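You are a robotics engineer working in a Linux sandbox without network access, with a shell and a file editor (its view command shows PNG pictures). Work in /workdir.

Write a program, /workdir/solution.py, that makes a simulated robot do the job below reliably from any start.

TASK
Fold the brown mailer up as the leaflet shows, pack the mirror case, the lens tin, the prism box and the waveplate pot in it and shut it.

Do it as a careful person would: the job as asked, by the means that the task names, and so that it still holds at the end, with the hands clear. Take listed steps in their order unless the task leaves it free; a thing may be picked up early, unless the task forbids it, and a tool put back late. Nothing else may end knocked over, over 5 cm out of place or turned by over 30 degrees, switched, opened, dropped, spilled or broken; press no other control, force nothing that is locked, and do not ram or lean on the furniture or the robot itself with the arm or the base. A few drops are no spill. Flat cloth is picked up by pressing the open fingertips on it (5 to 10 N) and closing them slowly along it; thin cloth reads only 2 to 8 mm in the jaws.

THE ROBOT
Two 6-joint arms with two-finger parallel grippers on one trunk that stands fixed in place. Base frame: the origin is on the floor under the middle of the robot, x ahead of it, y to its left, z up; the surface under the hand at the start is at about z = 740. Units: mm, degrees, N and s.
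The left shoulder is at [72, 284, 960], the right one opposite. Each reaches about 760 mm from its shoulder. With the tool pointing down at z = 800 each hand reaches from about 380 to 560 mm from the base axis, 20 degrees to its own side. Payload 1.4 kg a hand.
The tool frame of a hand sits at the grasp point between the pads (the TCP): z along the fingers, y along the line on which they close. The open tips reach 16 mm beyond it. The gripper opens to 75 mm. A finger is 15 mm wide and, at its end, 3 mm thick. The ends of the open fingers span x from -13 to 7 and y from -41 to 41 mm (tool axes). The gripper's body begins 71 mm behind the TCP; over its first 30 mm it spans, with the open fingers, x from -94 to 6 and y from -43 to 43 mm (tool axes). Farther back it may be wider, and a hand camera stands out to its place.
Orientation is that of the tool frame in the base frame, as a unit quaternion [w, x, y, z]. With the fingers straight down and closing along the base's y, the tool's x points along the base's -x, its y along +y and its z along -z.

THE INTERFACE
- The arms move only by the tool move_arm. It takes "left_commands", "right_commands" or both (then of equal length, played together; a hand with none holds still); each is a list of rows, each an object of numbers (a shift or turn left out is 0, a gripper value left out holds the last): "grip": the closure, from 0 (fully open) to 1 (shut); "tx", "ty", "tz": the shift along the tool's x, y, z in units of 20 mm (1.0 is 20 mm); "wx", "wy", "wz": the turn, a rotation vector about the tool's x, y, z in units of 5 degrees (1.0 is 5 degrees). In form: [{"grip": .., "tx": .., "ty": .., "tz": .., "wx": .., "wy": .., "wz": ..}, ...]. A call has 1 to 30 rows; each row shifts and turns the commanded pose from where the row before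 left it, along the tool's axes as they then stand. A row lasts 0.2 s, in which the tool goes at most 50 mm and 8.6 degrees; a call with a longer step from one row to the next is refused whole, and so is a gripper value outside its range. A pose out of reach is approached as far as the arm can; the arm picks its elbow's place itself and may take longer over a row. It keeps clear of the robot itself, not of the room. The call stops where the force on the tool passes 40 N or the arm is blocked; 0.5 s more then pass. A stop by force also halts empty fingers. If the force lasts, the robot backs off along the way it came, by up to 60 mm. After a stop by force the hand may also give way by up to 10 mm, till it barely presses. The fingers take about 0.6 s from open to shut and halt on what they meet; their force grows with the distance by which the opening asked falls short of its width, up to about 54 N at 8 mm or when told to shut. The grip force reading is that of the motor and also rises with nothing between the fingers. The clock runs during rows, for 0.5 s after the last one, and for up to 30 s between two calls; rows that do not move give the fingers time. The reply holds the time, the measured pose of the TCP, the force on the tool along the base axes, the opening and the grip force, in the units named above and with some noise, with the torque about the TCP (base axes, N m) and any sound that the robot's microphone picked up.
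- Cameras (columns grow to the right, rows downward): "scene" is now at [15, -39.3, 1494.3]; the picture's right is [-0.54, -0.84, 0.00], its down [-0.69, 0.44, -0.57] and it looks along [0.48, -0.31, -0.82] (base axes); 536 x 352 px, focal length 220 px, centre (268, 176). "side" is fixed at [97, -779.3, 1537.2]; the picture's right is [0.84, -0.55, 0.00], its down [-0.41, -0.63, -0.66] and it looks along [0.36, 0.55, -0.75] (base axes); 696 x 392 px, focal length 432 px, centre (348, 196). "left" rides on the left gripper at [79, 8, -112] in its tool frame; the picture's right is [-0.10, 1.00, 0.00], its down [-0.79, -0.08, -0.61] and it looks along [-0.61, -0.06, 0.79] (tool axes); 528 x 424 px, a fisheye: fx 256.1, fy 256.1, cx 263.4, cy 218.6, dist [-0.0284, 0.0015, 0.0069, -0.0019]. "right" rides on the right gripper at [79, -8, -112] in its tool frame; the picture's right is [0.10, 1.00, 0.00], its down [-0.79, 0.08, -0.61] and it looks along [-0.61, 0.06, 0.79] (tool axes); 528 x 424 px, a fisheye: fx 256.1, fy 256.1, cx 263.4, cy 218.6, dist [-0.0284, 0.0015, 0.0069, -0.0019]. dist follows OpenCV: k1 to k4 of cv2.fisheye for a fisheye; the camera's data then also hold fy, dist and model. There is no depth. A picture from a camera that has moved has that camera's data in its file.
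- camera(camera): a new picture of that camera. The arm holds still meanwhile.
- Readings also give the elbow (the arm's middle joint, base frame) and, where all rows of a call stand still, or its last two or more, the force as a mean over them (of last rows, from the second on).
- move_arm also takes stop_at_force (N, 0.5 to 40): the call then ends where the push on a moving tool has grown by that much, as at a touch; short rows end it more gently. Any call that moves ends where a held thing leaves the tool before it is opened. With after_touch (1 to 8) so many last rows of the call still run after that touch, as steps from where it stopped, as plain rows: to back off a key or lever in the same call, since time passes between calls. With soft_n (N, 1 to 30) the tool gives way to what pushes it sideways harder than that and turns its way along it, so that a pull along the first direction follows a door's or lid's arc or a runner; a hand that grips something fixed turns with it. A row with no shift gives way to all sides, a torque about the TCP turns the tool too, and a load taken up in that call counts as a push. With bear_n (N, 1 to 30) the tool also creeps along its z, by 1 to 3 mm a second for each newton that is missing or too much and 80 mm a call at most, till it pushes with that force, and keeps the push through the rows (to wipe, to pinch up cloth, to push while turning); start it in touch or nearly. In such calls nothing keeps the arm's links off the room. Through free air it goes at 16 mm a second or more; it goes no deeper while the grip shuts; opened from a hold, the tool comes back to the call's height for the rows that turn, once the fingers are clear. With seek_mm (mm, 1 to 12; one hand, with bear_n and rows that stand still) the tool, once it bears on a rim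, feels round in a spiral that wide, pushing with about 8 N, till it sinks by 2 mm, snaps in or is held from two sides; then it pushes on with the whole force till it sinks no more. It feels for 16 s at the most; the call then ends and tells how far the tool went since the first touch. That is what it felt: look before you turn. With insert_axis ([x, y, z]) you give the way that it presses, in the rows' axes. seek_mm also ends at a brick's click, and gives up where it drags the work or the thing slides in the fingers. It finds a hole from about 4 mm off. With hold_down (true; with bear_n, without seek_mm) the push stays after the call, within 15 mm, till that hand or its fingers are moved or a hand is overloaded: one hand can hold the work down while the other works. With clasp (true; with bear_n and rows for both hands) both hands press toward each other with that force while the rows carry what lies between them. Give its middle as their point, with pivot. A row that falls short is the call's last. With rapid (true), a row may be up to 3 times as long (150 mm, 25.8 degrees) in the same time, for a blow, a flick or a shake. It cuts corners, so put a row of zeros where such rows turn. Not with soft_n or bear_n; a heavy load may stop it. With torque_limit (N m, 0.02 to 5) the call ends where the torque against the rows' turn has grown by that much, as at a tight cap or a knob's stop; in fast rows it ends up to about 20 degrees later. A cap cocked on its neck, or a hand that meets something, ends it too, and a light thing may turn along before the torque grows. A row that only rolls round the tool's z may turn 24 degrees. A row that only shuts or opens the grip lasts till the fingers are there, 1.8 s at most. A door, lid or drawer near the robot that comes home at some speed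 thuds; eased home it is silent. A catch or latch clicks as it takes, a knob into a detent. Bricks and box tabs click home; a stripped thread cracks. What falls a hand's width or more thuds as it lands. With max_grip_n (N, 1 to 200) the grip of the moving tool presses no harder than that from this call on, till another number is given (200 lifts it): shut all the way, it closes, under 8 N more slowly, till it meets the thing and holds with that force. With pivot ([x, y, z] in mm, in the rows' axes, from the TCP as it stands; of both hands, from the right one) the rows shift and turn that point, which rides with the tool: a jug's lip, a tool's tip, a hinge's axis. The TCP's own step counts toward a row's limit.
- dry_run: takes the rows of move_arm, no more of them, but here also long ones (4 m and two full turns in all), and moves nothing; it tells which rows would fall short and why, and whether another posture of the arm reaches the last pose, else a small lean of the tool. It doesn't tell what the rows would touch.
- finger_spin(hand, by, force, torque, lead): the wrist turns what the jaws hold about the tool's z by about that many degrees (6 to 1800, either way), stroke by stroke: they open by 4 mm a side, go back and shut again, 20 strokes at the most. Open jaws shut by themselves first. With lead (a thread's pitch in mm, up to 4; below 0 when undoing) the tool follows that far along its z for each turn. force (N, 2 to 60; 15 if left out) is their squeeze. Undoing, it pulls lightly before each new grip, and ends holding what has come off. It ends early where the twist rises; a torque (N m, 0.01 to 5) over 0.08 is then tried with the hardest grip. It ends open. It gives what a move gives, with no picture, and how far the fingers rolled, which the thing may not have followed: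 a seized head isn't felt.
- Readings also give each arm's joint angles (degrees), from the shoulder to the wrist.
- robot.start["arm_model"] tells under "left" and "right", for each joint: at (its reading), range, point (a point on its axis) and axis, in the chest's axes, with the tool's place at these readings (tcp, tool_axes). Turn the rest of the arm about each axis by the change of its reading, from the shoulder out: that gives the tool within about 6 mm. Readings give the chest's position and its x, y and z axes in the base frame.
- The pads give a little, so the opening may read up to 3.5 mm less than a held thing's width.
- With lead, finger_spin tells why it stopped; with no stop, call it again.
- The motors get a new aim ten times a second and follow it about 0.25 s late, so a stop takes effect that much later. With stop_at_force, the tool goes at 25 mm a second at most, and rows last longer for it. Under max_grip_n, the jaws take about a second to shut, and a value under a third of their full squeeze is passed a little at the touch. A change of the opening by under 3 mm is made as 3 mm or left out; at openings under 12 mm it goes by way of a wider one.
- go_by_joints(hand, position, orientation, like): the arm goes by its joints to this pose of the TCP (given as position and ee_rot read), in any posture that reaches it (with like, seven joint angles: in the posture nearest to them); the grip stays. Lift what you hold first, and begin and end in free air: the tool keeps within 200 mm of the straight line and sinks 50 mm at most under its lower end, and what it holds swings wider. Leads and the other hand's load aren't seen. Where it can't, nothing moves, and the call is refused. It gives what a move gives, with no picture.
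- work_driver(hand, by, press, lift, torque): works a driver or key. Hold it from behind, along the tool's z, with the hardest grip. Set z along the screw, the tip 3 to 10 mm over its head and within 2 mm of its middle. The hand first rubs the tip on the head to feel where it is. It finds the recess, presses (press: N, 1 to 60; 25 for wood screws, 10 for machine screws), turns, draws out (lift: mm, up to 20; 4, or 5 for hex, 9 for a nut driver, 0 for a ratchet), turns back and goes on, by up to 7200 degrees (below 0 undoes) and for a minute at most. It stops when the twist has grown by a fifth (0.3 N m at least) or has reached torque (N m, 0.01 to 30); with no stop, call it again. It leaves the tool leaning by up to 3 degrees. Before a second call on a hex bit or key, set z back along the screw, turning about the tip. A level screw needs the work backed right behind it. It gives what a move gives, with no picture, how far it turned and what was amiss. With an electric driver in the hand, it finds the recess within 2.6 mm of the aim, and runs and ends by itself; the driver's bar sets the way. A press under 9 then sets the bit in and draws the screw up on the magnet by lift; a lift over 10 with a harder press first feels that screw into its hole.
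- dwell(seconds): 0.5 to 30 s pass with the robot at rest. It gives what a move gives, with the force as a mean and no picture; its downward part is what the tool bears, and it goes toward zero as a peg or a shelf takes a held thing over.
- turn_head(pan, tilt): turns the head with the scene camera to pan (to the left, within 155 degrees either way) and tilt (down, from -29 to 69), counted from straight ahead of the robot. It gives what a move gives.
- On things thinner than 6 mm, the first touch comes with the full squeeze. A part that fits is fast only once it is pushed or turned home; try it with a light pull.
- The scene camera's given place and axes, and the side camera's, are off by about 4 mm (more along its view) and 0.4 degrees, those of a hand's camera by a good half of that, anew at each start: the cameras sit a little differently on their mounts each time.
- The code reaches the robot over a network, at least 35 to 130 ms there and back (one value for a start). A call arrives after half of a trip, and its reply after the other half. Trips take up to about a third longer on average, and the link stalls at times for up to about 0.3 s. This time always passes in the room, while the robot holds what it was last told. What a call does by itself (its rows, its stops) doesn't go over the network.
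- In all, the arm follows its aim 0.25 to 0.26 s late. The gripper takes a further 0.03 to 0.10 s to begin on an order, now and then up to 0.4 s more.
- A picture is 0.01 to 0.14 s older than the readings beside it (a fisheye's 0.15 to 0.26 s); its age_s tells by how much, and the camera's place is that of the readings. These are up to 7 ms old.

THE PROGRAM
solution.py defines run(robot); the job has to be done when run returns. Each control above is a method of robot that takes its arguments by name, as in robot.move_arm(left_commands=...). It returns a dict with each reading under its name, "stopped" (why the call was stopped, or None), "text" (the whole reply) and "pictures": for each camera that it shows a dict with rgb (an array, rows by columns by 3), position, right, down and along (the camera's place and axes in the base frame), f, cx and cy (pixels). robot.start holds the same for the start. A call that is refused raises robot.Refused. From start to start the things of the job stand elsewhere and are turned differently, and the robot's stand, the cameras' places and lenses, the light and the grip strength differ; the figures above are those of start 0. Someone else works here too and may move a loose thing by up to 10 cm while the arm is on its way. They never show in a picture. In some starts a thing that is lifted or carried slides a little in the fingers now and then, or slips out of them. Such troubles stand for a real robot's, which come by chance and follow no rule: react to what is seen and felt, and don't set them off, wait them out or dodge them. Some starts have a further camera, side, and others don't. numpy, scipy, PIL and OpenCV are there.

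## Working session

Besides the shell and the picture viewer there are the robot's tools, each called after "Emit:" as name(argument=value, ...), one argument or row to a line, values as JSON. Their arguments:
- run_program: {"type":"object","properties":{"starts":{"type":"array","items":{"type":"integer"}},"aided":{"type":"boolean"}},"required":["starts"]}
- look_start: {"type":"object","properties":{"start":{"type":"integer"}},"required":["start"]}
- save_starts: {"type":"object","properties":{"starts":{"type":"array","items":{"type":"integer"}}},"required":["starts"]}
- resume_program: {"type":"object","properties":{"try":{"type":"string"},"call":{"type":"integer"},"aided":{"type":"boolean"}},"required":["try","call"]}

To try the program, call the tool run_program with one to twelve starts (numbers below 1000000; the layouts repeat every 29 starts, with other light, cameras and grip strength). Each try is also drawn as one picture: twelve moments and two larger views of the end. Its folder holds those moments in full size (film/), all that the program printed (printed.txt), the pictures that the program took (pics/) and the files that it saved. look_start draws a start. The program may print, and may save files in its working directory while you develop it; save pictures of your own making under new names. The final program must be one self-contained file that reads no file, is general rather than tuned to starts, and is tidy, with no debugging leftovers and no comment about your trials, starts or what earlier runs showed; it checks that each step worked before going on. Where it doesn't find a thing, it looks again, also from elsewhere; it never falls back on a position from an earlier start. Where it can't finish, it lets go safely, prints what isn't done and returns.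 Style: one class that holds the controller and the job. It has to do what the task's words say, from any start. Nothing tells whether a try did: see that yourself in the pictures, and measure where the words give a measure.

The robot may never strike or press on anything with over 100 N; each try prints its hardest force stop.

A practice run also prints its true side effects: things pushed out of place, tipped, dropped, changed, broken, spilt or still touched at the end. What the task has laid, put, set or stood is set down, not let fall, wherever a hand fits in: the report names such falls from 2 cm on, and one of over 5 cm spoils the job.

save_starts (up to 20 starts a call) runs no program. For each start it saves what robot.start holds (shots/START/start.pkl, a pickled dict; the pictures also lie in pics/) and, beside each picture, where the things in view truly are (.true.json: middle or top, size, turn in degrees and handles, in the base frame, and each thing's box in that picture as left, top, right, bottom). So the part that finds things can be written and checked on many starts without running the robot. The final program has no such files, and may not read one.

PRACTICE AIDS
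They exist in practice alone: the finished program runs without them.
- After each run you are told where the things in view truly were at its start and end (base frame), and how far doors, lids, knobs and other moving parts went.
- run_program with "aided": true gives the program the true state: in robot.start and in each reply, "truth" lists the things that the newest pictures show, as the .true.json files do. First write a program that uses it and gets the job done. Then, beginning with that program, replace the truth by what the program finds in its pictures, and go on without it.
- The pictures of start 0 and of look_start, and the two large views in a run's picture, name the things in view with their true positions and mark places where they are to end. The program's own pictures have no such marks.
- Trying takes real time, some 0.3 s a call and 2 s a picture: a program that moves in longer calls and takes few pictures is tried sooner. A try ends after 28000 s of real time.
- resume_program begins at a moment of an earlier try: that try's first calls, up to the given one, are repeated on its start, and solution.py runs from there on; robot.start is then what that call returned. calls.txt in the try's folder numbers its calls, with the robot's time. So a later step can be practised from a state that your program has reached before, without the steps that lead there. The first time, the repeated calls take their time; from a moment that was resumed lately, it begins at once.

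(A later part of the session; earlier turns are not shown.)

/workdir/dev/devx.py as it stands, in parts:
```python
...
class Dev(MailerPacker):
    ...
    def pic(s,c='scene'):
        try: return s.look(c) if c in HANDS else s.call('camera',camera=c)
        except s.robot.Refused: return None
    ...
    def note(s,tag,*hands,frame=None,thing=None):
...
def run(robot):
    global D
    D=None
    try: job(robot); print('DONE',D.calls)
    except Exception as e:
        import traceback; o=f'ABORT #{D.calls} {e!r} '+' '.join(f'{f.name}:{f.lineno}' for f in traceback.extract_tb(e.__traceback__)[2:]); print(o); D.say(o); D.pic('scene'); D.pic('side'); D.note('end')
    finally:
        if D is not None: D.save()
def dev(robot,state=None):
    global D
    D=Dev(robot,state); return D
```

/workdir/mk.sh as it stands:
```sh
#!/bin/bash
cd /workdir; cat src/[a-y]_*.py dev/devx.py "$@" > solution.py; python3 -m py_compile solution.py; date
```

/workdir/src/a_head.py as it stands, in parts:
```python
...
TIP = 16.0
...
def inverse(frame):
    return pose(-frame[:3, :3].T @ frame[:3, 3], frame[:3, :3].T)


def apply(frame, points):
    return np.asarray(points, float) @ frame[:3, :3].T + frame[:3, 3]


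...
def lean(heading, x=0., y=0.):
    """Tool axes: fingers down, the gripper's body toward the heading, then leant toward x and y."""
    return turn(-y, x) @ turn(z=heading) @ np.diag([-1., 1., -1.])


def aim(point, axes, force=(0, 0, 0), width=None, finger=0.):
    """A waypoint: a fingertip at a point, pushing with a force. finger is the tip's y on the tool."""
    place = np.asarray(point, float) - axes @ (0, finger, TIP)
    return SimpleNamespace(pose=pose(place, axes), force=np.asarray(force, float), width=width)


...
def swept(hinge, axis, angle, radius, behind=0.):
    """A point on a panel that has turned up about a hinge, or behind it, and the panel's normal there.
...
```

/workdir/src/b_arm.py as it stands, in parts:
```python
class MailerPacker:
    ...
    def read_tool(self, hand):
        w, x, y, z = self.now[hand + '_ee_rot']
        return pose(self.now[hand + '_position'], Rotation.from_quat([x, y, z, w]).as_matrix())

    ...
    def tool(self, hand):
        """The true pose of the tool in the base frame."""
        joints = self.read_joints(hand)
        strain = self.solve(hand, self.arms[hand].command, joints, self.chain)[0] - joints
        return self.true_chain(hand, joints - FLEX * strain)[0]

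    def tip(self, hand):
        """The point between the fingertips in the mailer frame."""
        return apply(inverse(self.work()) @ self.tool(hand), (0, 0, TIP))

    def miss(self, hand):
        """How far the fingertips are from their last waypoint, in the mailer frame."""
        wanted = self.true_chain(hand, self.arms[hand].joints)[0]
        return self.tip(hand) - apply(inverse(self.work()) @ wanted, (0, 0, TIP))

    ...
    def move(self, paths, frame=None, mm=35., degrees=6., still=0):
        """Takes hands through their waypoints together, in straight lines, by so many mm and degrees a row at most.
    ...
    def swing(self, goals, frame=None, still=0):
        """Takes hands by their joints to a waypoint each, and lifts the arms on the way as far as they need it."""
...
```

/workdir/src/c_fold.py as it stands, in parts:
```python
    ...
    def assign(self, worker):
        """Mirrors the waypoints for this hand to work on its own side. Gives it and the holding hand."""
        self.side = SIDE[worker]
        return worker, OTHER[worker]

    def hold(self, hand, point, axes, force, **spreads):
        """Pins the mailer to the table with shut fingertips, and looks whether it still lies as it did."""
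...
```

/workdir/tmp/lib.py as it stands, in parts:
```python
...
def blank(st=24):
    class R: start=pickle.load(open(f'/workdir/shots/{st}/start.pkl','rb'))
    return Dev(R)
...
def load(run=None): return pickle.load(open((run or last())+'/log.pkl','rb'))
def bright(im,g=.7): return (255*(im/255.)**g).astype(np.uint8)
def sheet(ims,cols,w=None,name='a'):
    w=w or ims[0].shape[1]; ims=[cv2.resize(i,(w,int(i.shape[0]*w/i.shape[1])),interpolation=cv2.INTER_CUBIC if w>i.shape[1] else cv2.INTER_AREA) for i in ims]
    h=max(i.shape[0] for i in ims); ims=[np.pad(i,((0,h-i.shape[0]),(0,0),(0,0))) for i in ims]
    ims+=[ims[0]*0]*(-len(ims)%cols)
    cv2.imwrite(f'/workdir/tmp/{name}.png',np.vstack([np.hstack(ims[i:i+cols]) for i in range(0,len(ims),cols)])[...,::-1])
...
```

```bash
cd /workdir && cat runs/058_start10/notes.txt; echo ------; cat runs/058_start3/notes.txt
```

```text
 fit 0.92 #4 d=-6,1,0
 fit 0.93 #23 d=-7,1,0
cal True [array([-0.5, 0.3, -0.8, 0.5, 2.1, -1.3]), array([1.5, -0.7, 0.3, -3.5, 0.5, -1.4])] eye [-1.9 3.6 3.9 0.1 -0.2 -1 ] gauge [2 9] res mm [0.9 0.6 0.5 1.1 1.2 0.5 1.1 0.8]
things [0.81, 0.81, 0.8, 0.57] #29 d=0,0,-0
see prism box 0.79 [3.6 1.5 1.5] #32 d=0,0,0 true-est [-3.7 0.3] z749 yaw 173 tilt 0
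guide [0 -1 -1] #34 d=0,0,0 | r [-404 -229 29] e[1 1 1] F[-1 1 2] w64.0
down #35 d=0,0,0 | r [403 -373 749] e[-1 1 1] F[0 1 1] w64.0
things [0.79, 0.82, 0.8, 0.57] #47 d=0,0,-0
see waveplate pot 0.80 [1.8 0.8 24.3] #49 d=0,0,0 true-est [-1 -0.6] z749 yaw -31 tilt 0
guide [0 -1 -1] #51 d=0,0,0 | r [-249 -185 29] e[1 0 1] F[0 0 1] w65.9
down #52 d=0,0,0 | r [482 -233 750] e[0 1 2] F[0 -1 0] w65.9
things [0.79, 0.85, 0.8, 0.56] #60 d=0,0,-0
see waveplate pot 0.81 [1.8 1.4 0.4] #62 d=0,0,0 true-est [-2.1 -0.6] z749 yaw -30 tilt 0
guide [0 0 -1] #64 d=0,0,0 | r [-331 -172 30] e[0 0 2] F[1 -1 0] w65.7
down #65 d=0,0,0 | r [414 -282 750] e[-1 0 2] F[0 0 2] w65.7
things [0.79, 0.88, 0.8, 0.57] #77 d=0,0,-0
see mirror case 0.80 [0.7 1.8 0 ] #79 d=0,0,0 true-est [-0.2 -1.3] z749 yaw 78 tilt 0
guide [1 0 1] #81 d=0,0,0 | l [174 280 26] e[-1 1 -2] F[0 0 1] w75.0
down #82 d=0,0,0 | l [454 395 747] e[0 0 -1] F[0 1 1] w75.0
things [0.79, 0.87, 0.81, 0.56] #94 d=0,0,-0
see lens tin 0.57 [-0.8 0.7 -85.9] #96 d=0,0,0 true-est [0.8 -1.8] z749 yaw -7 tilt 0
guide [0 0 -1] #98 d=0,0,0 | l [296 79 29] e[0 0 1] F[0 -2 2] w72.0
down #99 d=0,0,0 | l [680 338 749] e[-1 -1 1] F[0 0 0] w72.0
things [0.88, 0.81, 0.79, 0.69] #108 d=0,0,-0
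== state clear_table call 108
 fit 0.95 #109 d=0,0,0
guide [11 8 0] #115 d=-157,-12,-48 | l [77 156 4] e[-5 2 0] F[-2 4 7] w0.0 | r [-253 65 4] e[-17 3 0] F[-1 0 5] w0.0
 fit 0.95 #119 d=-1,-0,0
guide [7 -1 0] #125 d=-19,8,-6 | l [-77 228 3] e[1 8 -1] F[-1 -1 7] w0.0 | r [-33 -108 4] e[-9 1 0] F[1 1 4] w0.0
 fit 0.95 #129 d=-1,-0,-0
 fit 0.95 #148 d=-1,-0,-0
cal True [array([-0.6, 0.6, 0 , 0.3, 2.1, -1.3]), array([1.6, -0.5, 0.7, -3.6, 0.6, -1.4])] eye [1.1 9.6 5.7 0.5 -0.5 -0.9] gauge [4 8] res mm [0.7 0.3 0.9 1.3 0.8 0.9 1.4 0.8 0.9 1 1.1 0.9 1 1.1 1.3 0.7]
== state lay_out call 149
 fit 0.95 #153 d=-0,0,0
edge #156 d=-0,0,0 | r [-35 -116 5] e[0 -2 0] F[0 -8 -2] w30.7
lift #157 d=-0,0,0 | r [-24 -72 38] e[11 42 20] F[-1 -1 0] w29.8
edge #161 d=-0,0,0 | r [-24 -69 20] e[11 45 15] F[1 0 0] w29.8
lift #162 d=-0,0,0 | r [-23 -63 40] e[12 50 23] F[-1 -1 -1] w29.8
edge #166 d=-0,0,0 | r [-38 -117 4] e[-3 -2 -1] F[-2 -10 0] w30.7
lift #167 d=-0,0,0 | r [-21 -62 42] e[14 52 25] F[0 -1 -1] w29.8
edge #171 d=-0,0,0 | r [-36 -117 4] e[-1 -2 0] F[-1 -11 1] w30.9
lift #172 d=-0,0,0 | r [-20 -55 45] e[15 59 28] F[1 -1 -1] w29.8
ABORT #173 RuntimeError('the front edge slips off the fingertip') go:1619 loosen:1478 insist:1441 <genexpr>:1441 loosened:1460 loosen_walls:777
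end #175 d=-0,0,0
------
 fit 0.96 #4 d=4,0,0
 fit 0.96 #23 d=4,1,0
cal True [array([-2.3, 0.7, -1 , 6.7, 1.6, -1 ]), array([2.9, -0.4, 0.2, -0.7, 0.8, -0.4])] eye [0 13.1 -0.1 0.1 -0.9 -2 ] gauge [-8 16] res mm [1.6 1.1 1.1 1.8 0.7 0.4 0.8 0.8]
things [0.84, 0.77, 0.76, 0.76] #26 d=0,0,-0
see mirror case 0.82 [-1.1 -0.6 0.3] #29 d=0,0,0 true-est [-0.8 1.6] z749 yaw 155 tilt 0
guide [0 0 0] #31 d=0,0,0 | l [-326 7 28] e[0 0 0] F[0 0 1] w75.0
down #32 d=0,0,0 | l [304 136 749] e[0 0 1] F[-1 0 1] w75.0
things [0.83, 0.77, 0.75, 0.75] #41 d=0,0,-0
see mirror case 0.84 [3.1 12.5 -0.7] #43 d=0,0,0 true-est [-3.3 -9.1] z749 yaw -158 tilt 0
guide [1 1 0] #45 d=0,0,0 | l [-583 164 28] e[1 -1 0] F[-1 0 2] w75.0
down #46 d=0,0,0 | l [365 431 748] e[0 -1 0] F[1 0 1] w75.0
things [0.82, 0.77, 0.76, 0.75] #55 d=0,0,-0
see mirror case 0.84 [3.2 12.4 -0.5] #57 d=0,0,0 true-est [-3.5 -8.3] z749 yaw -158 tilt 0
guide [0 1 0] #59 d=0,0,0 | l [-584 161 28] e[1 -1 0] F[-1 -1 1] w75.0
down #60 d=0,0,0 | l [361 430 749] e[0 -1 1] F[-1 -1 0] w75.0
things [0.83, 0.77, 0.76, 0.76] #69 d=0,0,-0
see mirror case 0.84 [3.3 11.8 -0.8] #71 d=0,0,0 true-est [-3.8 -8.7] z749 yaw -158 tilt 0
guide [1 1 1] #73 d=0,0,0 | l [-582 161 27] e[1 -2 -1] F[0 0 0] w75.0
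down #74 d=0,0,0 | l [361 429 747] e[-1 -1 -1] F[0 -1 2] w75.0
things [0.82, 0.77, 0.76, 0.76] #83 d=0,0,-0
see mirror case 0.84 [3.3 12.3 -0.3] #85 d=0,0,0 true-est [-3.1 -8.7] z749 yaw -158 tilt 0
guide [2 1 1] #87 d=0,0,0 | l [-583 160 27] e[0 -3 -1] F[0 -1 1] w75.0
down #88 d=0,0,0 | l [361 430 748] e[-1 -1 0] F[0 0 1] w75.0
things [0.82, 0.77, 0.75, 0.75] #97 d=0,0,-0
see mirror case 0.84 [3.2 12.5 -0.7] #99 d=0,0,0 true-est [-3.2 -9 ] z749 yaw -158 tilt 0
guide [2 0 1] #101 d=0,0,0 | l [-585 160 26] e[-1 -3 -2] F[0 -1 1] w75.0
down #102 d=0,0,0 | l [361 431 747] e[-2 -1 -1] F[-1 -1 2] w75.0
things [0.83, 0.77, 0.76, 0.75] #111 d=0,0,-0
see mirror case 0.84 [2.8 12.3 -0.4] #113 d=0,0,0 true-est [-3.3 -8.9] z749 yaw -158 tilt 0
guide [2 1 1] #115 d=0,0,0 | l [-584 159 26] e[0 -3 -2] F[0 -1 1] w75.0
down #116 d=0,0,0 | l [359 430 747] e[-2 -1 -1] F[1 0 3] w75.0
things [0.82, 0.77, 0.75, 0.75] #125 d=0,0,-0
see mirror case 0.84 [3.3 12.3 -0.6] #127 d=0,0,0 true-est [-3.6 -8.3] z749 yaw -158 tilt 0
guide [3 1 2] #129 d=0,0,0 | l [-584 159 26] e[1 -4 -2] F[0 -2 1] w75.0
down #130 d=0,0,0 | l [360 430 747] e[-3 -2 -1] F[0 0 3] w75.0
things [0.81, 0.77, 0.75, 0.75] #139 d=0,0,-0
see mirror case 0.84 [2.8 12.4 -0.3] #141 d=0,0,0 true-est [-3.1 -9.1] z749 yaw -158 tilt 0
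guide [5 2 3] #144 d=0,0,0 | l [-583 160 27] e[1 -6 -3] F[0 -1 0] w75.0
down #145 d=0,0,0 | l [359 430 747] e[-3 -1 -1] F[0 1 3] w75.0
things [0.82, 0.77, 0.75, 0.75] #154 d=0,0,-0
see lens tin 0.67 [-0.7 3.1 -1 ] #156 d=0,0,0 true-est [-0.4 -2.1] z749 yaw 101 tilt 0
guide [5 0 2] #159 d=0,0,0 | l [-300 180 27] e[-2 -6 -2] F[-1 -3 0] w72.0
down #160 d=0,0,0 | l [475 169 747] e[-4 -1 -1] F[0 0 0] w72.0
things [0.82, 0.78, 0.75, 0.69] #169 d=0,0,-0
== state clear_table call 169
 fit 0.94 #170 d=0,-0,0
guide [1 -7 0] #176 d=-126,31,52 | l [-271 -18 3] e[-18 -19 -1] F[1 0 7] w0.0 | r [32 94 7] e[-9 3 3] F[1 -4 8] w0.0
 fit 0.93 #180 d=-0,-1,-0
guide [-2 -7 0] #186 d=-4,5,6 | l [-111 181 2] e[-16 -5 -2] F[2 0 6] w0.0 | r [68 -97 5] e[0 8 1] F[0 0 6] w0.0
 fit 0.93 #190 d=-1,-1,-1
 fit 0.94 #209 d=-1,-1,-0
cal True [array([-2.3, 0.4, 0.5, 6.5, 1.7, -0.8]), array([3.1, 0.1, 0.6, -0.9, 0.6, -0.4])] eye [2.9 18.8 -4.1 0.3 -1.2 -2.3] gauge [-14 17] res mm [1.5 1 1.9 1.3 0.7 0.7 1.2 0.9 1.1 3.2 0.9 0.9 0.9 1.8 1.6 0.9]
== state lay_out call 210
 fit 0.95 #214 d=-0,-0,0
edge #217 d=-1,1,0 | r [-38 -116 4] e[-3 -2 -1] F[-1 -8 1] w30.2
lift #218 d=-1,1,0 tilt 4 BW=4 | r [-39 -115 17] e[-4 -2 0] F[1 -8 -1] w30.2
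lift #219 d=-1,1,0 tilt 7 FW=2 BW=7 | r [-40 -114 29] e[-5 -2 -1] F[-1 -9 0] w30.2
lift #220 d=-1,3,0 tilt 14 FW=6 BW=14 | r [-40 -108 55] e[-5 -2 -1] F[0 -8 -1] w30.2
lift #221 d=-1,6,0 tilt 22 BW=22 | r [-40 -99 80] e[-5 -2 -1] F[-1 -9 2] w30.2
lift #222 d=-1,8,0 tilt 26 BW=25 | r [-40 -93 92] e[-5 -2 -1] F[-2 -9 2] w30.2
hook #225 d=-1,22,0 tilt 45 BW=45 | r [-38 -52 121] e[-3 9 16] F[0 -3 0] w0.0
 fit 0.84 w1558/1483/1586/1538 FW~33(1) #229 d=-5,4,0 tilt 15 FW=1 BW=15
== state loosen call 229
 fit 0.93 FW~20(1) BW~14(15) #234 d=0,1,0
 >> 235 stopped in row 10 (left hand): the force on the tool passed its limit at 40 N (the readings are from after the stop); the commanded pose is now the measured one
BW 130 #237 d=-0,-18,0 BW=121 LID=-2 | l [-6 19 56] e[-6 -18 13] F[-1 2 7] w0.2
BW max #240 d=-5,-29,0 BW=129 LID=2 | l [-14 26 19] e[-14 2 -10] F[-2 3 6] w0.0
BW rest #242 d=-6,-39,-1 BW=69
 fit 0.89 w1037/5217/10268 FW~13(1) BW~73(69) LID~-3(1) #243 d=2,-1,0
 fit 0.88 FW~4(1) BW~72(68) #248 d=3,-1,0
BW 130 #251 d=3,-1,0 BW=129 LID=-7 | l [-9 28 50] e[-9 -10 8] F[-1 2 6] w0.0
BW max #254 d=3,-1,0 BW=146 LID=0 LBE=-24 RBE=-24 | l [-9 17 35] e[-9 -7 6] F[0 1 9] w0.2
BW rest #256 d=3,-1,0 BW=86 LBE=-10 RBE=-10
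 fit 0.93 w578/11609/9599 FW~4(1) BW~87(86) LID~-1(-0) #257 d=1,-0,0
== state stand_back_wall call 257
 fit 0.92 BW~88(86) #261 d=5,-1,-0
 >> 264 right hand out of reach, approached as far as the arm can: row 12 (row 12: the arm would meet the other arm; short by 8.0 mm and 1.0 degrees)
FW max #265 d=5,-0,0 | r [6 -34 30] e[0 0 0] F[0 -1 1] w0.0 | l [-40 7 -4] e[0 0 0] F[2 -1 22] w0.0
FW rest #267 d=-2,7,0 BW=84
 fit 0.93 w618/571 FW~9(0) BW~73(84) LID~-3(0) #269 d=2,-1,1
 >> 272 stopped in row 10 (left hand): the arm was blocked (hand on something outside); the commanded pose is now the measured one
 fit 0.92 BW~73(71) #273 d=3,-1,0 BW=71
FW max #277 d=3,-1,0 | r [3 -26 16] e[-7 -4 -16] F[0 0 0] w0.0 | l [-65 38 3] e[2 -1 2] F[0 1 6] w0.0
FW rest #279 d=3,-1,0
 fit 0.93 w614/579 FW~8(0) BW~72(71) LID~-2(-1) #281 d=2,-1,1
 fit 0.92 BW~73(71) #285 d=3,-2,0
 >> 288 right hand out of reach, approached as far as the arm can: row 12 (row 12: the arm would meet the other arm; short by 6.0 mm and 1.0 degrees)
FW max #289 d=3,-2,0 | r [7 -31 33] e[0 1 0] F[0 0 0] w0.0 | l [-36 3 -6] e[0 0 0] F[1 -2 24] w0.0
 >> 290 right hand out of reach, approached as far as the arm can: row 1 (row 1: the arm would meet the other arm; short by 7.0 mm and 1.0 degrees)
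 >> 291 left hand out of reach, approached as far as the arm can: row 2 (row 2: the arm would meet the other arm; short by 28.0 mm and 0.0 degrees)
FW rest #291 d=3,-2,0
 ! swing left gap -19 wanted -27 lifts (24, 0)
 fit 0.93 w3064/589 FW~7(0) BW~71(71) LID~-4(-1) #293 d=1,-1,0 LBE=-8
ABORT #293 RuntimeError('the front wall does not stand') go:1619 stand_front_wall:1484 insist:1442
end #295 d=1,-1,0
```

```bash
cd /workdir
ls runs/058_start10 runs/058_start10/film; cat tmp/lib.py; cat tmp/ed.py; cat runs/058_start2/notes.txt | head -40
```

```text
runs/058_start10:
calls.txt
clear_table.pkl
film
film.png
lay_out.pkl
log.pkl
notes.txt
pics
printed.txt
solution.py

runs/058_start10/film:
00_0s.png
01_20s.png
02_45s.png
03_57s.png
04_86s.png
05_107s.png
06_136s.png
07_166s.png
08_217s.png
09_264s.png
10_313s.png
11_327s.png
import glob,pickle,sys,os
exec(''.join(open(f).read() for f in sorted(glob.glob('/workdir/src/[a-y]_*.py')))+open('/workdir/dev/devx.py').read())
def blank(st=24):
    class R: start=pickle.load(open(f'/workdir/shots/{st}/start.pkl','rb'))
    return Dev(R)
def last(k=-1): return sorted(glob.glob('/workdir/runs/*'))[k]
def load(run=None): return pickle.load(open((run or last())+'/log.pkl','rb'))
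def bright(im,g=.7): return (255*(im/255.)**g).astype(np.uint8)
def sheet(ims,cols,w=None,name='a'):
    w=w or ims[0].shape[1]; ims=[cv2.resize(i,(w,int(i.shape[0]*w/i.shape[1])),interpolation=cv2.INTER_CUBIC if w>i.shape[1] else cv2.INTER_AREA) for i in ims]
    h=max(i.shape[0] for i in ims); ims=[np.pad(i,((0,h-i.shape[0]),(0,0),(0,0))) for i in ims]
    ims+=[ims[0]*0]*(-len(ims)%cols)
    cv2.imwrite(f'/workdir/tmp/{name}.png',np.vstack([np.hstack(ims[i:i+cols]) for i in range(0,len(ims),cols)])[...,::-1])
def trace(L,a=0,b=9999):
    for e in L:
        if a<=e['call']<=b and 'brown mailer' in e['T']:
            m=e['T']['brown mailer']; print(e['call'],e['name'],m['centre'],m['yaw'],m['tilt'],[np.round(e['now'][h+'_position']).tolist() for h in HANDS],' '.join('%s=%.0f'%(v,e['T']['brown mailer '+k]['now']) for k,v in SHORT.items() if 'brown mailer '+k in e['T'] and v in ('FW','BW','LID','TK','LW','RW')))
import re
def sub(p,a,b,n=1):
    p='/workdir/'+p; t=open(p).read(); assert a in t,(p,a); open(p,'w').write(t.replace(a,b) if n==0 else t.replace(a,b,n))
def between(p,a,b,new):
    p='/workdir/'+p; t=open(p).read(); i=t.index(a); j=t.index(b,i) if b else len(t); open(p,'w').write(t[:i]+new+t[j:])
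 fit 0.96 #4 d=-2,-2,0
 fit 0.96 #23 d=-2,-3,0
cal True [array([0.7, -0.6, 0.9, -2.3, 0.8, -3 ]), array([-0.6, 0 , -0.7, 0.9, -0.7, 3.2])] eye [-2.1 3.2 0.6 0.1 0 0.5] gauge [-1 2] res mm [1.4 0.5 0.9 0.7 0.9 0.4 0.6 0.5]
things [0.84, 0.82, 0.81, 0.81] #26 d=-0,0,-0
see mirror case 0.79 [-0.3 1.2 -0.1] #29 d=-0,0,0 true-est [3.7 0.1] z749 yaw 135 tilt 0
guide [0 3 1] #31 d=-0,0,0 | l [-422 83 27] e[4 1 -1] F[0 1 1] w75.0
down #32 d=-0,0,0 | l [463 257 748] e[-1 -3 0] F[1 0 0] w75.0
things [0.82, 0.82, 0.81, 0.81] #41 d=-0,0,-0
things [0.82, 0.81, 0.81, 0.81] #43 d=-0,0,-0
see lens tin 0.62 [-0.6 0.7 0 ] #45 d=-0,0,0 true-est [2.9 0.1] z749 yaw -37 tilt 0
guide [1 2 1] #47 d=-0,0,0 | l [-306 81 27] e[3 0 -1] F[0 1 0] w72.0
down #48 d=-0,0,0 | l [435 144 748] e[-1 -3 0] F[0 0 1] w72.0
things [0.82, 0.81, 0.81, 0.77] #57 d=-0,0,-0
things [0.82, 0.81, 0.81, 0.78] #59 d=-0,0,-0
things [0.82, 0.81, 0.81, 0.77] #61 d=-0,0,-0
things [0.82, 0.81, 0.81, 0.77] #63 d=-0,0,-0
things [0.82, 0.82, 0.81, 0.78] #65 d=-0,0,-0
things [0.82, 0.81, 0.81, 0.77] #67 d=-0,0,-0
things [0.82, 0.82, 0.81, 0.77] #69 d=-0,0,-0
things [0.82, 0.81, 0.81, 0.78] #71 d=-0,0,-0
things [0.82, 0.81, 0.81, 0.77] #73 d=-0,0,-0
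things [0.82, 0.81, 0.81, 0.77] #75 d=-0,0,-0
ABORT #75 RuntimeError('the prism box is still in the way') go:1619 clear_table:1428 make_room:1321
end #77 d=-0,0,-0
```

```bash
cd /workdir && cat > dev/e32.py <<'E'
def job(robot):
    s=dev(robot,'runs/058_start10/lay_out'); worker,holder=s.assign(s.first)
    def holding(pull=0., press=17.): return aim((-10, 105, 5), lean(0, 0, 25), (0, -pull, -press))
    s.hold(holder, (-10, 105, 5), lean(0, 0, 25), 17)
    first=True
    for slant,push,down in ((-12,8,2),(-12,8,5),(-25,8,3),(-3,8,3),(-12,14,3),(-35,8,3)):
        def lifting(angle, push=0., lift=0., radius=195.4, down=0.):
            point, normal, along = swept((-35, 66.4, 1.5), (0, -1, 0), angle, radius)
            return aim(point, lean(0, 0, angle / 2 +slant), lift * normal - push * along - (0, 0, down), 30, -15)
        s.swing({worker: aim((-35, -150, 70), lean(0, 0, -10), width=30)})
        s.move({worker: [lifting(4, radius=204)]})
        s.move({worker: [lifting(0, radius=201), lifting(0, radius=201, down=3), lifting(0, 4, down=down+1),
                            lifting(0, push, down=down)], holder: [holding()] * 3 + [holding(4)]}, mm=4, still=1)
        s.note(f'-- {slant} {push} {down} edge', worker)
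        if first: s.pic(worker)
        for angle,lift in ((0,0),(0,1),(1,1),(2,1),(3,1.2),(5,1.3),(8,1.5)):
            s.move({worker: [lifting(angle, push, lift)]}, mm=2)
            s.note(f'lift {angle}', worker)
            if first and angle in (1,3): s.pic(worker)
            if s.miss(worker)[1] > 20: break
        else: s.move({worker: [lifting(2,push,1),lifting(0,3)]},mm=8)
        first=False
        s.move({worker: [lifting(6,radius=205),lifting(12,radius=205)], holder: [holding()]})
E
./mk.sh dev/e32.py
```

```text
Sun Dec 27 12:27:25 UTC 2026
```

Emit:
resume_program(
  try="058_start10",
  call=149,
  aided=true,
)

```text
start 10: the program ran to its end; ended at 379 s after 71 calls; force stops 0; side effects: wj mailer back is still touched; picture: runs/059_start10/film.png
truly, at the start (base frame, mm): brown mailer middle [525.0, 65.0, 741.0], turned 44.0 degrees; mirror case middle [457.0, 386.0, 749.0], turned 78.0 degrees; brown mailer inside top [522.0, 67.0, 743.0], turned 44.0 degrees; lens tin middle [684.0, 326.0, 749.0], turned -7.0 degrees; prism box middle [390.0, -381.0, 749.0], turned 173.0 degrees; waveplate pot middle [473.0, -243.0, 749.0], turned -31.0 degrees; brown mailer left inner wall middle [374.0, -80.0, 741.0], turned to 0.0 degrees (shut 90.0, open 0.0); brown mailer left wall top middle [399.0, -57.0, 741.0], turned to 0.0 degrees (shut 90.0, open 0.0); brown mailer left outer wall middle [424.0, -32.0, 741.0], turned to 0.0 degrees (shut 90.0, open 0.0); brown mailer left back ear middle [361.0, 41.0, 741.0], turned to 0.0 degrees (shut 90.0, open 0.0); brown mailer left lid wing middle [302.0, 122.0, 741.0], turned to 0.0 degrees (shut 90.0, open 0.0); brown mailer left front ear middle [495.0, -99.0, 741.0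], turned to -0.0 degrees (shut 90.0, open 0.0); brown mailer lid middle [391.0, 205.0, 741.0], turned to -0.0 degrees (shut 90.0, open 0.0); brown mailer tuck flap middle [326.0, 272.0, 741.0], turned to -0.0 degrees (shut 90.0, open 0.0); brown mailer back wall middle [457.0, 135.0, 741.0], turned to -0.0 degrees (shut 90.0, open 0.0); brown mailer right lid wing middle [476.0, 290.0, 741.0], turned to 0.0 degrees (shut 90.0, open 0.0)
truly, at the end (base frame, mm): brown mailer middle [402.0, -40.0, 741.0], turned -11.0 degrees; mirror case middle [468.0, 406.0, 749.0], turned 105.0 degrees; brown mailer inside top [402.0, -36.0, 743.0], turned -11.0 degrees; lens tin middle [459.0, 493.0, 749.0], turned 17.0 degrees; prism box middle [390.0, -404.0, 749.0], turned 162.0 degrees; waveplate pot middle [484.0, -411.0, 749.0], turned -47.0 degrees; brown mailer back wall middle [421.0, 57.0, 741.0], turned to -0.0 degrees (shut 90.0, open 0.0); brown mailer front wall middle [383.0, -136.0, 742.0], turned to 0.1 degrees (shut 90.0, open 0.0); brown mailer lid middle [439.0, 151.0, 742.0], turned to 0.1 degrees (shut 90.0, open 0.0); brown mailer left back ear middle [288.0, 81.0, 742.0], turned to 0.2 degrees (shut 90.0, open 0.0); brown mailer left front ear middle [251.0, -109.0, 742.0], turned to 0.0 degrees (shut 90.0, open 0.0); brown mailer left lid wing middle [321.0, 176.0, 742.0], turned to 0.2 degrees (shut 90.0, open 0.0); brown mailer right back ear middle [553.0, 29.0, 742.0], turned to 0.1 degrees (shut 90.0, open 0.0); brown mailer right lid wing middle [558.0, 130.0, 742.0], turned to 0.1 degrees (shut 90.0, open 0.0); brown mailer left outer wall middle [264.0, -13.0, 742.0], turned to 0.3 degrees (shut 90.0, open 0.0); brown mailer tuck flap middle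 [457.0, 242.0, 742.0], turned to 0.0 degrees (shut 90.0, open 0.0)
truly, parts that move: brown mailer left inner wall turns from 90 (shut) to 0 (open) degrees: 0 at the start, 0 to 0 on the way, 0 at the end; brown mailer left wall top turns from 90 (shut) to 0 (open) degrees: 0 at the start, 0 to 0 on the way, 0 at the end; brown mailer left outer wall turns from 90 (shut) to 0 (open) degrees: 0 at the start, 0 to 0.4 on the way, 0.3 at the end; brown mailer left back ear turns from 90 (shut) to 0 (open) degrees: 0 at the start, 0 to 0.2 on the way, 0.2 at the end; brown mailer left lid wing turns from 90 (shut) to 0 (open) degrees: 0 at the start, 0 to 0.2 on the way, 0.2 at the end; brown mailer left front ear turns from 90 (shut) to 0 (open) degrees: -0 at the start, -0 to 0.1 on the way, 0 at the end; brown mailer lid turns from 90 (shut) to 0 (open) degrees: -0 at the start, -0 to 0.2 on the way, 0.1 at the end; brown mailer tuck flap turns from 90 (shut) to 0 (open) degrees: -0 at the start, -0 to -0 on the way, 0 at the end
DONE 220
```

```bash
cd /workdir && cat runs/059_start10/notes.txt; python3 - <<'E'
exec(open('tmp/lib.py').read())
L=load()
ims=[bright(e['reply']['pictures']['right']['rgb'][200:424,120:420]) for e in L if e['name']=='camera' and 'right' in e['reply']['pictures']]
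sheet(ims,3,560)
E
```

```text
 fit 0.95 #153 d=-0,0,0
-- -12 8 2 edge #156 d=-0,0,0 | r [-36 -116 3] e[0 -2 -1] F[0 -9 0] w30.4
lift 0 #158 d=-0,0,0 | r [-36 -116 5] e[-1 -2 0] F[0 -7 -1] w30.4
lift 0 #159 d=-0,0,0 tilt 1 | r [-36 -116 5] e[-1 -2 0] F[0 -8 -1] w30.4
lift 1 #160 d=-0,0,0 tilt 3 BW=3 | r [-36 -116 12] e[-1 -2 4] F[0 -9 -1] w30.4
lift 2 #162 d=-0,0,0 tilt 3 | r [-36 -116 14] e[-1 -2 3] F[0 -9 -1] w30.4
lift 3 #163 d=-0,0,0 tilt 4 | r [-36 -115 17] e[-1 -1 3] F[0 -8 -2] w30.4
lift 5 #165 d=-0,0,0 tilt 6 FW=2 BW=6 | r [-36 -115 24] e[-1 -1 3] F[0 -8 -1] w30.4
lift 8 #166 d=-0,1,0 tilt 8 BW=8 | r [-36 -113 34] e[-1 -1 3] F[0 -8 -2] w30.4
-- -12 8 5 edge #171 d=-0,0,0 BW=0 | r [-35 -115 3] e[0 -1 -1] F[-1 -7 1] w30.4
lift 0 #172 d=-0,0,0 | r [-35 -116 3] e[0 -2 -1] F[-1 -8 0] w30.4
lift 0 #173 d=-0,0,0 | r [-35 -116 3] e[0 -2 -1] F[0 -8 -1] w30.4
lift 1 #174 d=-0,0,0 tilt 3 BW=3 | r [-36 -116 11] e[-1 -2 4] F[0 -8 -1] w30.4
lift 2 #175 d=-0,0,0 tilt 4 | r [-36 -115 15] e[-1 -1 4] F[1 -8 -1] w30.4
lift 3 #176 d=-0,1,0 tilt 5 BW=5 | r [-36 -115 20] e[-1 -1 5] F[-1 -8 -1] w30.4
lift 5 #177 d=-0,1,0 tilt 6 | r [-36 -114 24] e[-1 -1 3] F[0 -7 -2] w30.4
lift 8 #178 d=-0,1,0 tilt 9 BW=9 | r [-36 -113 35] e[-1 -1 4] F[0 -8 -1] w30.4
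-- -25 8 3 edge #183 d=-0,0,0 BW=0 | r [-37 -116 7] e[-2 -1 -1] F[-1 -7 0] w30.2
lift 0 #184 d=-0,0,0 | r [-37 -116 8] e[-2 -1 0] F[-1 -7 0] w30.4
lift 0 #185 d=-0,0,0 | r [-37 -116 8] e[-2 -1 0] F[0 -8 -2] w30.4
lift 1 #186 d=-0,0,0 tilt 3 BW=3 | r [-37 -117 15] e[-2 -1 4] F[0 -7 -1] w30.2
lift 2 #187 d=-0,1,0 tilt 3 | r [-37 -116 18] e[-2 -1 4] F[0 -7 -1] w30.2
lift 3 #188 d=-0,1,0 tilt 4 BW=4 | r [-37 -116 23] e[-2 -1 5] F[0 -8 0] w30.4
lift 5 #189 d=-0,1,0 tilt 6 BW=6 | r [-38 -115 29] e[-3 -1 5] F[0 -9 -1] w30.4
lift 8 #190 d=-0,1,0 tilt 9 BW=9 | r [-37 -113 39] e[-2 0 5] F[-1 -8 0] w30.4
-- -3 8 3 edge #195 d=-0,0,0 FW=0 BW=0 | r [-35 -115 2] e[0 -1 -1] F[-1 -8 1] w30.4
lift 0 #196 d=-0,0,0 tilt 1 | r [-35 -116 3] e[0 -1 1] F[0 -9 -1] w30.4
lift 0 #197 d=-0,1,0 tilt 1 | r [-35 -115 3] e[0 -1 1] F[0 -9 -1] w30.4
lift 1 #198 d=-0,1,0 tilt 3 BW=3 | r [-35 -115 10] e[0 -1 4] F[0 -8 -1] w30.4
lift 2 #199 d=-0,1,0 tilt 3 | r [-35 -115 13] e[0 -1 4] F[0 -9 -2] w30.4
lift 3 #200 d=-0,1,0 tilt 4 | r [-35 -115 16] e[0 -1 4] F[0 -8 -2] w30.4
lift 5 #201 d=-0,1,0 tilt 6 FW=2 BW=6 | r [-35 -114 24] e[0 -1 5] F[0 -8 0] w30.4
lift 8 #202 d=-0,1,0 tilt 9 BW=8 | r [-35 -113 32] e[0 -1 4] F[1 -7 -1] w30.4
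-- -12 14 3 edge #207 d=-1,2,0 FW=0 BW=0 | r [-38 -116 4] e[-3 -1 -1] F[-1 -12 0] w30.9
lift 0 #208 d=-2,2,-1 | r [-39 -115 5] e[-4 -1 0] F[-1 -13 0] w30.9
lift 0 #209 d=-2,3,-1 | r [-40 -115 5] e[-5 0 0] F[-2 -12 0] w30.9
lift 1 #210 d=-2,3,-1 tilt 2 BW=2 | r [-41 -114 11] e[-6 0 3] F[-2 -12 0] w30.9
lift 2 #211 d=-2,3,-1 tilt 3 | r [-41 -114 15] e[-6 1 4] F[-1 -13 -1] w30.9
lift 3 #212 d=-2,3,-1 tilt 4 FW=2 BW=4 | r [-41 -113 18] e[-6 1 4] F[-1 -14 -1] w30.9
lift 5 #213 d=-2,4,-1 tilt 6 BW=6 | r [-41 -112 27] e[-6 1 6] F[-1 -14 -1] w30.9
lift 8 #214 d=-2,3,-1 BW=0 | r [-18 -34 64] e[17 78 33] F[1 0 0] w29.8
-- -35 8 3 edge #218 d=-2,3,-1 FW=0 | r [-30 -98 22] e[5 19 12] F[-1 0 0] w29.8
lift 0 #219 d=-2,3,-1 | r [-33 -92 27] e[2 24 17] F[1 0 -2] w29.8
```

View /workdir/tmp/a.png

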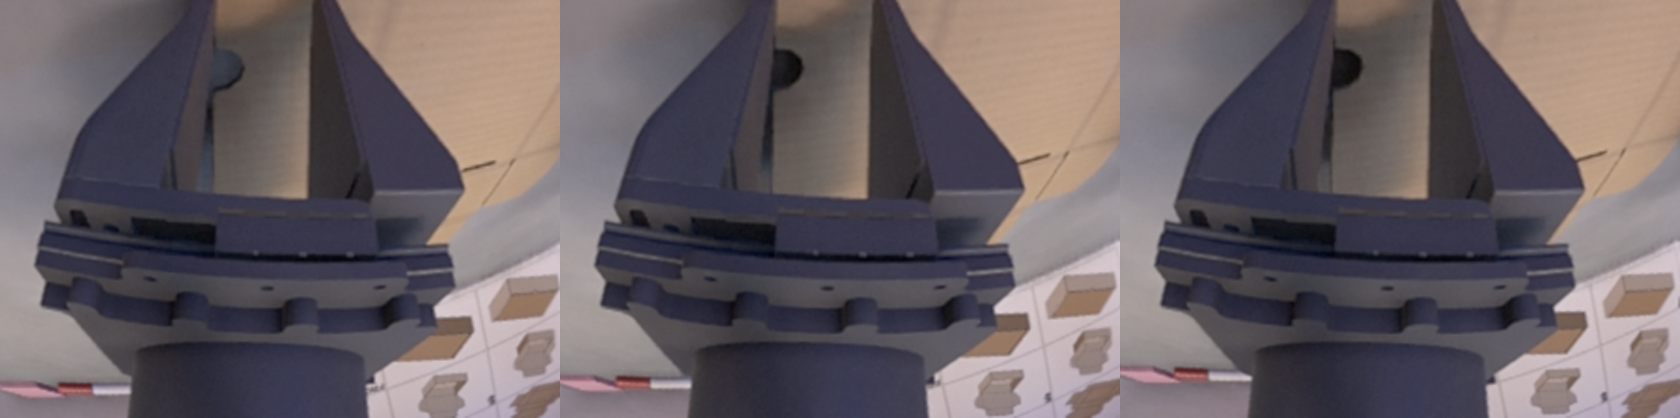

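```bash
cd /workdir && cat > tmp/creep.py <<'E'
exec(open('/workdir/tmp/lib.py').read())
def show(run,a,b,hand='right'):
    L=load('/workdir/runs/'+run); s=blank(int(run.split('start')[1]))
    for e in L:
        if a<=e['call']<=b and e['name']=='move_arm':
            s.now=e['now']; s.arms[hand].errors=e['errors'][hand]; s.arms[hand].command=s.read_tool(hand)
            T=inverse(e['mailer'])@s.tool(hand); tip=apply(T,(0,-15,TIP)); tip2=apply(T,(0,15,TIP))
            BW=e['T']['brown mailer back wall']['now']; FW=e['T']['brown mailer front wall']['now']
            edge=1.5+132.8*np.sin(np.radians(BW))+62.6*np.sin(np.radians(BW+FW))
            print(e['call'],'t%.1f'%e['now']['clock'],tip.round(1),'lean %.1f'%np.degrees(np.arctan2(-T[1,2],-T[2,2])),'BW',BW,'FW',FW,'edge %.1f'%edge,'tip-edge %.1f'%(tip[2]-edge),np.round(np.array(e['now'][hand+'_contact_force'])@e['mailer'][:3,:3]))
show(sys.argv[1],int(sys.argv[2]),int(sys.argv[3]))
E
python3 tmp/creep.py 059_start10 156 178; python3 tmp/creep.py 059_start10 207 214; echo; python3 tmp/creep.py 058_start10 156 157;  python3 tmp/creep.py 058_start10 166 167; echo; python3 tmp/creep.py 058_start0 114 119; python3 tmp/creep.py 058_start3 217 222
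```

```text
156 t301.5 [ -34.4 -126.2    0.8] lean -13.0 BW 0.0 FW -0.0 edge 1.5 tip-edge -0.7 [-0. -9.  0.]
158 t302.3 [ -34.6 -126.     2.3] lean -12.9 BW 0.5 FW -0.0 edge 3.2 tip-edge -0.9 [-0. -7. -1.]
159 t303.1 [ -34.7 -125.9    2.6] lean -12.9 BW 0.6 FW -0.0 edge 3.5 tip-edge -1.0 [-0. -8. -1.]
160 t304.0 [ -34.5 -125.8   10.2] lean -12.7 BW 2.6 FW 0.4 edge 10.8 tip-edge -0.6 [-0. -9. -1.]
162 t305.1 [ -34.6 -125.2   12.6] lean -12.5 BW 3.3 FW 0.8 edge 13.6 tip-edge -1.0 [-0. -9. -1.]
163 t306.0 [ -34.7 -125.    15.8] lean -11.7 BW 4.1 FW 1.1 edge 16.7 tip-edge -0.8 [-0. -8. -2.]
165 t307.4 [ -34.7 -124.4   22.3] lean -11.0 BW 5.6 FW 1.9 edge 22.6 tip-edge -0.4 [-0. -8. -1.]
166 t309.0 [ -34.7 -122.9   32.6] lean -9.7 BW 8.2 FW 3.1 edge 32.7 tip-edge -0.1 [-0. -8. -2.]
167 t310.6 [ -34.5 -127.9    5.7] lean -12.1 BW 0.9 FW 1.9 edge 6.6 tip-edge -1.0 [-1. -3.  1.]
168 t311.8 [ -36.1 -136.2   47.8] lean -5.9 BW -0.0 FW 1.2 edge 2.8 tip-edge 45.0 [ 0. -1. -1.]
169 t312.9 [ -37.  -167.4   70.4] lean -9.8 BW -0.0 FW 1.2 edge 2.8 tip-edge 67.6 [ 1.  0. -0.]
170 t313.9 [ -35.6 -139.8   19.5] lean -9.8 BW -0.0 FW 1.2 edge 2.8 tip-edge 16.7 [-2. -1. -0.]
171 t316.5 [ -34.1 -126.     0.1] lean -12.9 BW -0.0 FW 1.0 edge 2.6 tip-edge -2.5 [-1. -7.  1.]
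172 t317.4 [ -34.3 -125.7    1.1] lean -12.8 BW 0.3 FW 1.0 edge 3.6 tip-edge -2.5 [-1. -8. -0.]
173 t318.2 [ -34.3 -125.6    1.2] lean -12.8 BW 0.3 FW 1.0 edge 3.6 tip-edge -2.4 [ 0. -8. -1.]
174 t319.2 [ -34.4 -125.3    9.6] lean -12.8 BW 2.8 FW 1.0 edge 12.1 tip-edge -2.5 [ 0. -8. -1.]
175 t320.1 [ -34.3 -124.8   13.4] lean -12.3 BW 3.9 FW 1.0 edge 15.9 tip-edge -2.5 [ 1. -8. -1.]
176 t321.1 [ -34.4 -124.5   17.8] lean -12.1 BW 5.1 FW 1.2 edge 20.2 tip-edge -2.4 [-1. -8. -1.]
177 t322.5 [ -34.4 -123.9   22.8] lean -11.3 BW 6.4 FW 1.8 edge 25.2 tip-edge -2.4 [ 0. -7. -2.]
178 t324.1 [ -34.6 -122.4   33.9] lean -9.7 BW 9.2 FW 3.1 edge 36.1 tip-edge -2.2 [-0. -8. -1.]
207 t363.0 [ -35.8 -122.6    2. ] lean -13.7 BW 0.0 FW 0.4 edge 1.9 tip-edge 0.1 [ -1. -12.   0.]
208 t363.8 [ -36.9 -121.4    3.3] lean -13.6 BW 0.3 FW 0.4 edge 3.0 tip-edge 0.4 [ -1. -13.  -0.]
209 t364.5 [ -37.4 -120.9    3.7] lean -13.8 BW 0.4 FW 0.4 edge 3.3 tip-edge 0.4 [ -2. -12.  -0.]
210 t365.5 [ -37.6 -120.6   10. ] lean -13.6 BW 2.2 FW 0.5 edge 9.5 tip-edge 0.4 [ -2. -12.  -0.]
211 t366.5 [ -37.8 -119.8   14.3] lean -13.6 BW 3.3 FW 1.3 edge 14.2 tip-edge 0.2 [ -1. -13.  -1.]
212 t367.4 [ -38.  -119.6   17.4] lean -13.3 BW 3.9 FW 2.0 edge 17.0 tip-edge 0.4 [ -1. -14.  -1.]
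213 t368.8 [ -38.1 -118.6   25.9] lean -12.2 BW 5.9 FW 3.4 edge 25.3 tip-edge 0.7 [ -1. -14.  -1.]
214 t370.4 [-16.9 -46.8  57.5] lean -25.9 BW 0.0 FW 0.6 edge 2.2 tip-edge 55.3 [ 1.  0. -0.]

156 t303.2 [ -34.4 -126.2    2.3] lean -13.2 BW 0.3 FW 0.0 edge 2.5 tip-edge -0.2 [-0. -8. -2.]
157 t304.2 [-23.9 -85.5  33.2] lean -19.4 BW -0.0 FW 0.0 edge 1.5 tip-edge 31.7 [-1. -1.  0.]
166 t317.4 [ -36.2 -125.3    1.7] lean -13.3 BW 0.0 FW -0.1 edge 1.4 tip-edge 0.3 [ -2. -10.   0.]
167 t318.4 [-20.5 -74.5  37. ] lean -22.1 BW 0.0 FW -0.1 edge 1.4 tip-edge 35.6 [ 0. -1. -1.]

114 t237.5 [ -34.8 -126.4    2.5] lean -12.9 BW 0.2 FW -0.0 edge 2.2 tip-edge 0.3 [ 0. -7.  2.]
115 t238.6 [ -34.4 -125.8   14.2] lean -11.1 BW 3.2 FW 0.6 edge 13.1 tip-edge 1.2 [ 1. -8. -2.]
116 t239.6 [ -34.2 -124.4   28.4] lean -9.3 BW 6.8 FW 2.3 edge 27.1 tip-edge 1.3 [-0. -9. -1.]
117 t241.0 [ -34.3 -118.7   54.1] lean -5.1 BW 13.4 FW 5.3 edge 52.3 tip-edge 1.8 [-0. -8. -1.]
118 t242.5 [ -34.4 -108.7   80.7] lean -1.1 BW 21.6 FW 6.4 edge 79.8 tip-edge 0.9 [-2. -9.  2.]
119 t243.5 [ -34.5 -103.3   91.1] lean 0.9 BW 24.8 FW 7.1 edge 90.3 tip-edge 0.9 [ -2. -10.   2.]
217 t366.5 [ -37.  -125.9    1.4] lean -12.8 BW -0.0 FW -0.0 edge 1.5 tip-edge -0.1 [-1. -8.  1.]
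218 t367.6 [ -37.2 -124.8   16.3] lean -11.0 BW 4.0 FW 0.9 edge 16.1 tip-edge 0.2 [ 1. -8. -1.]
219 t368.6 [ -37.6 -123.3   28.7] lean -9.3 BW 7.1 FW 2.4 edge 28.2 tip-edge 0.5 [-1. -9. -0.]
220 t370.0 [ -37.9 -117.4   55.4] lean -5.0 BW 13.9 FW 5.8 edge 54.5 tip-edge 0.9 [-0. -8. -1.]
221 t371.4 [ -38.4 -108.2   80.2] lean -1.1 BW 21.5 FW 6.4 edge 79.5 tip-edge 0.7 [-1. -9.  2.]
222 t372.4 [ -38.4 -102.3   92. ] lean 1.0 BW 25.4 FW 6.4 edge 91.5 tip-edge 0.6 [-2. -9.  2.]
```

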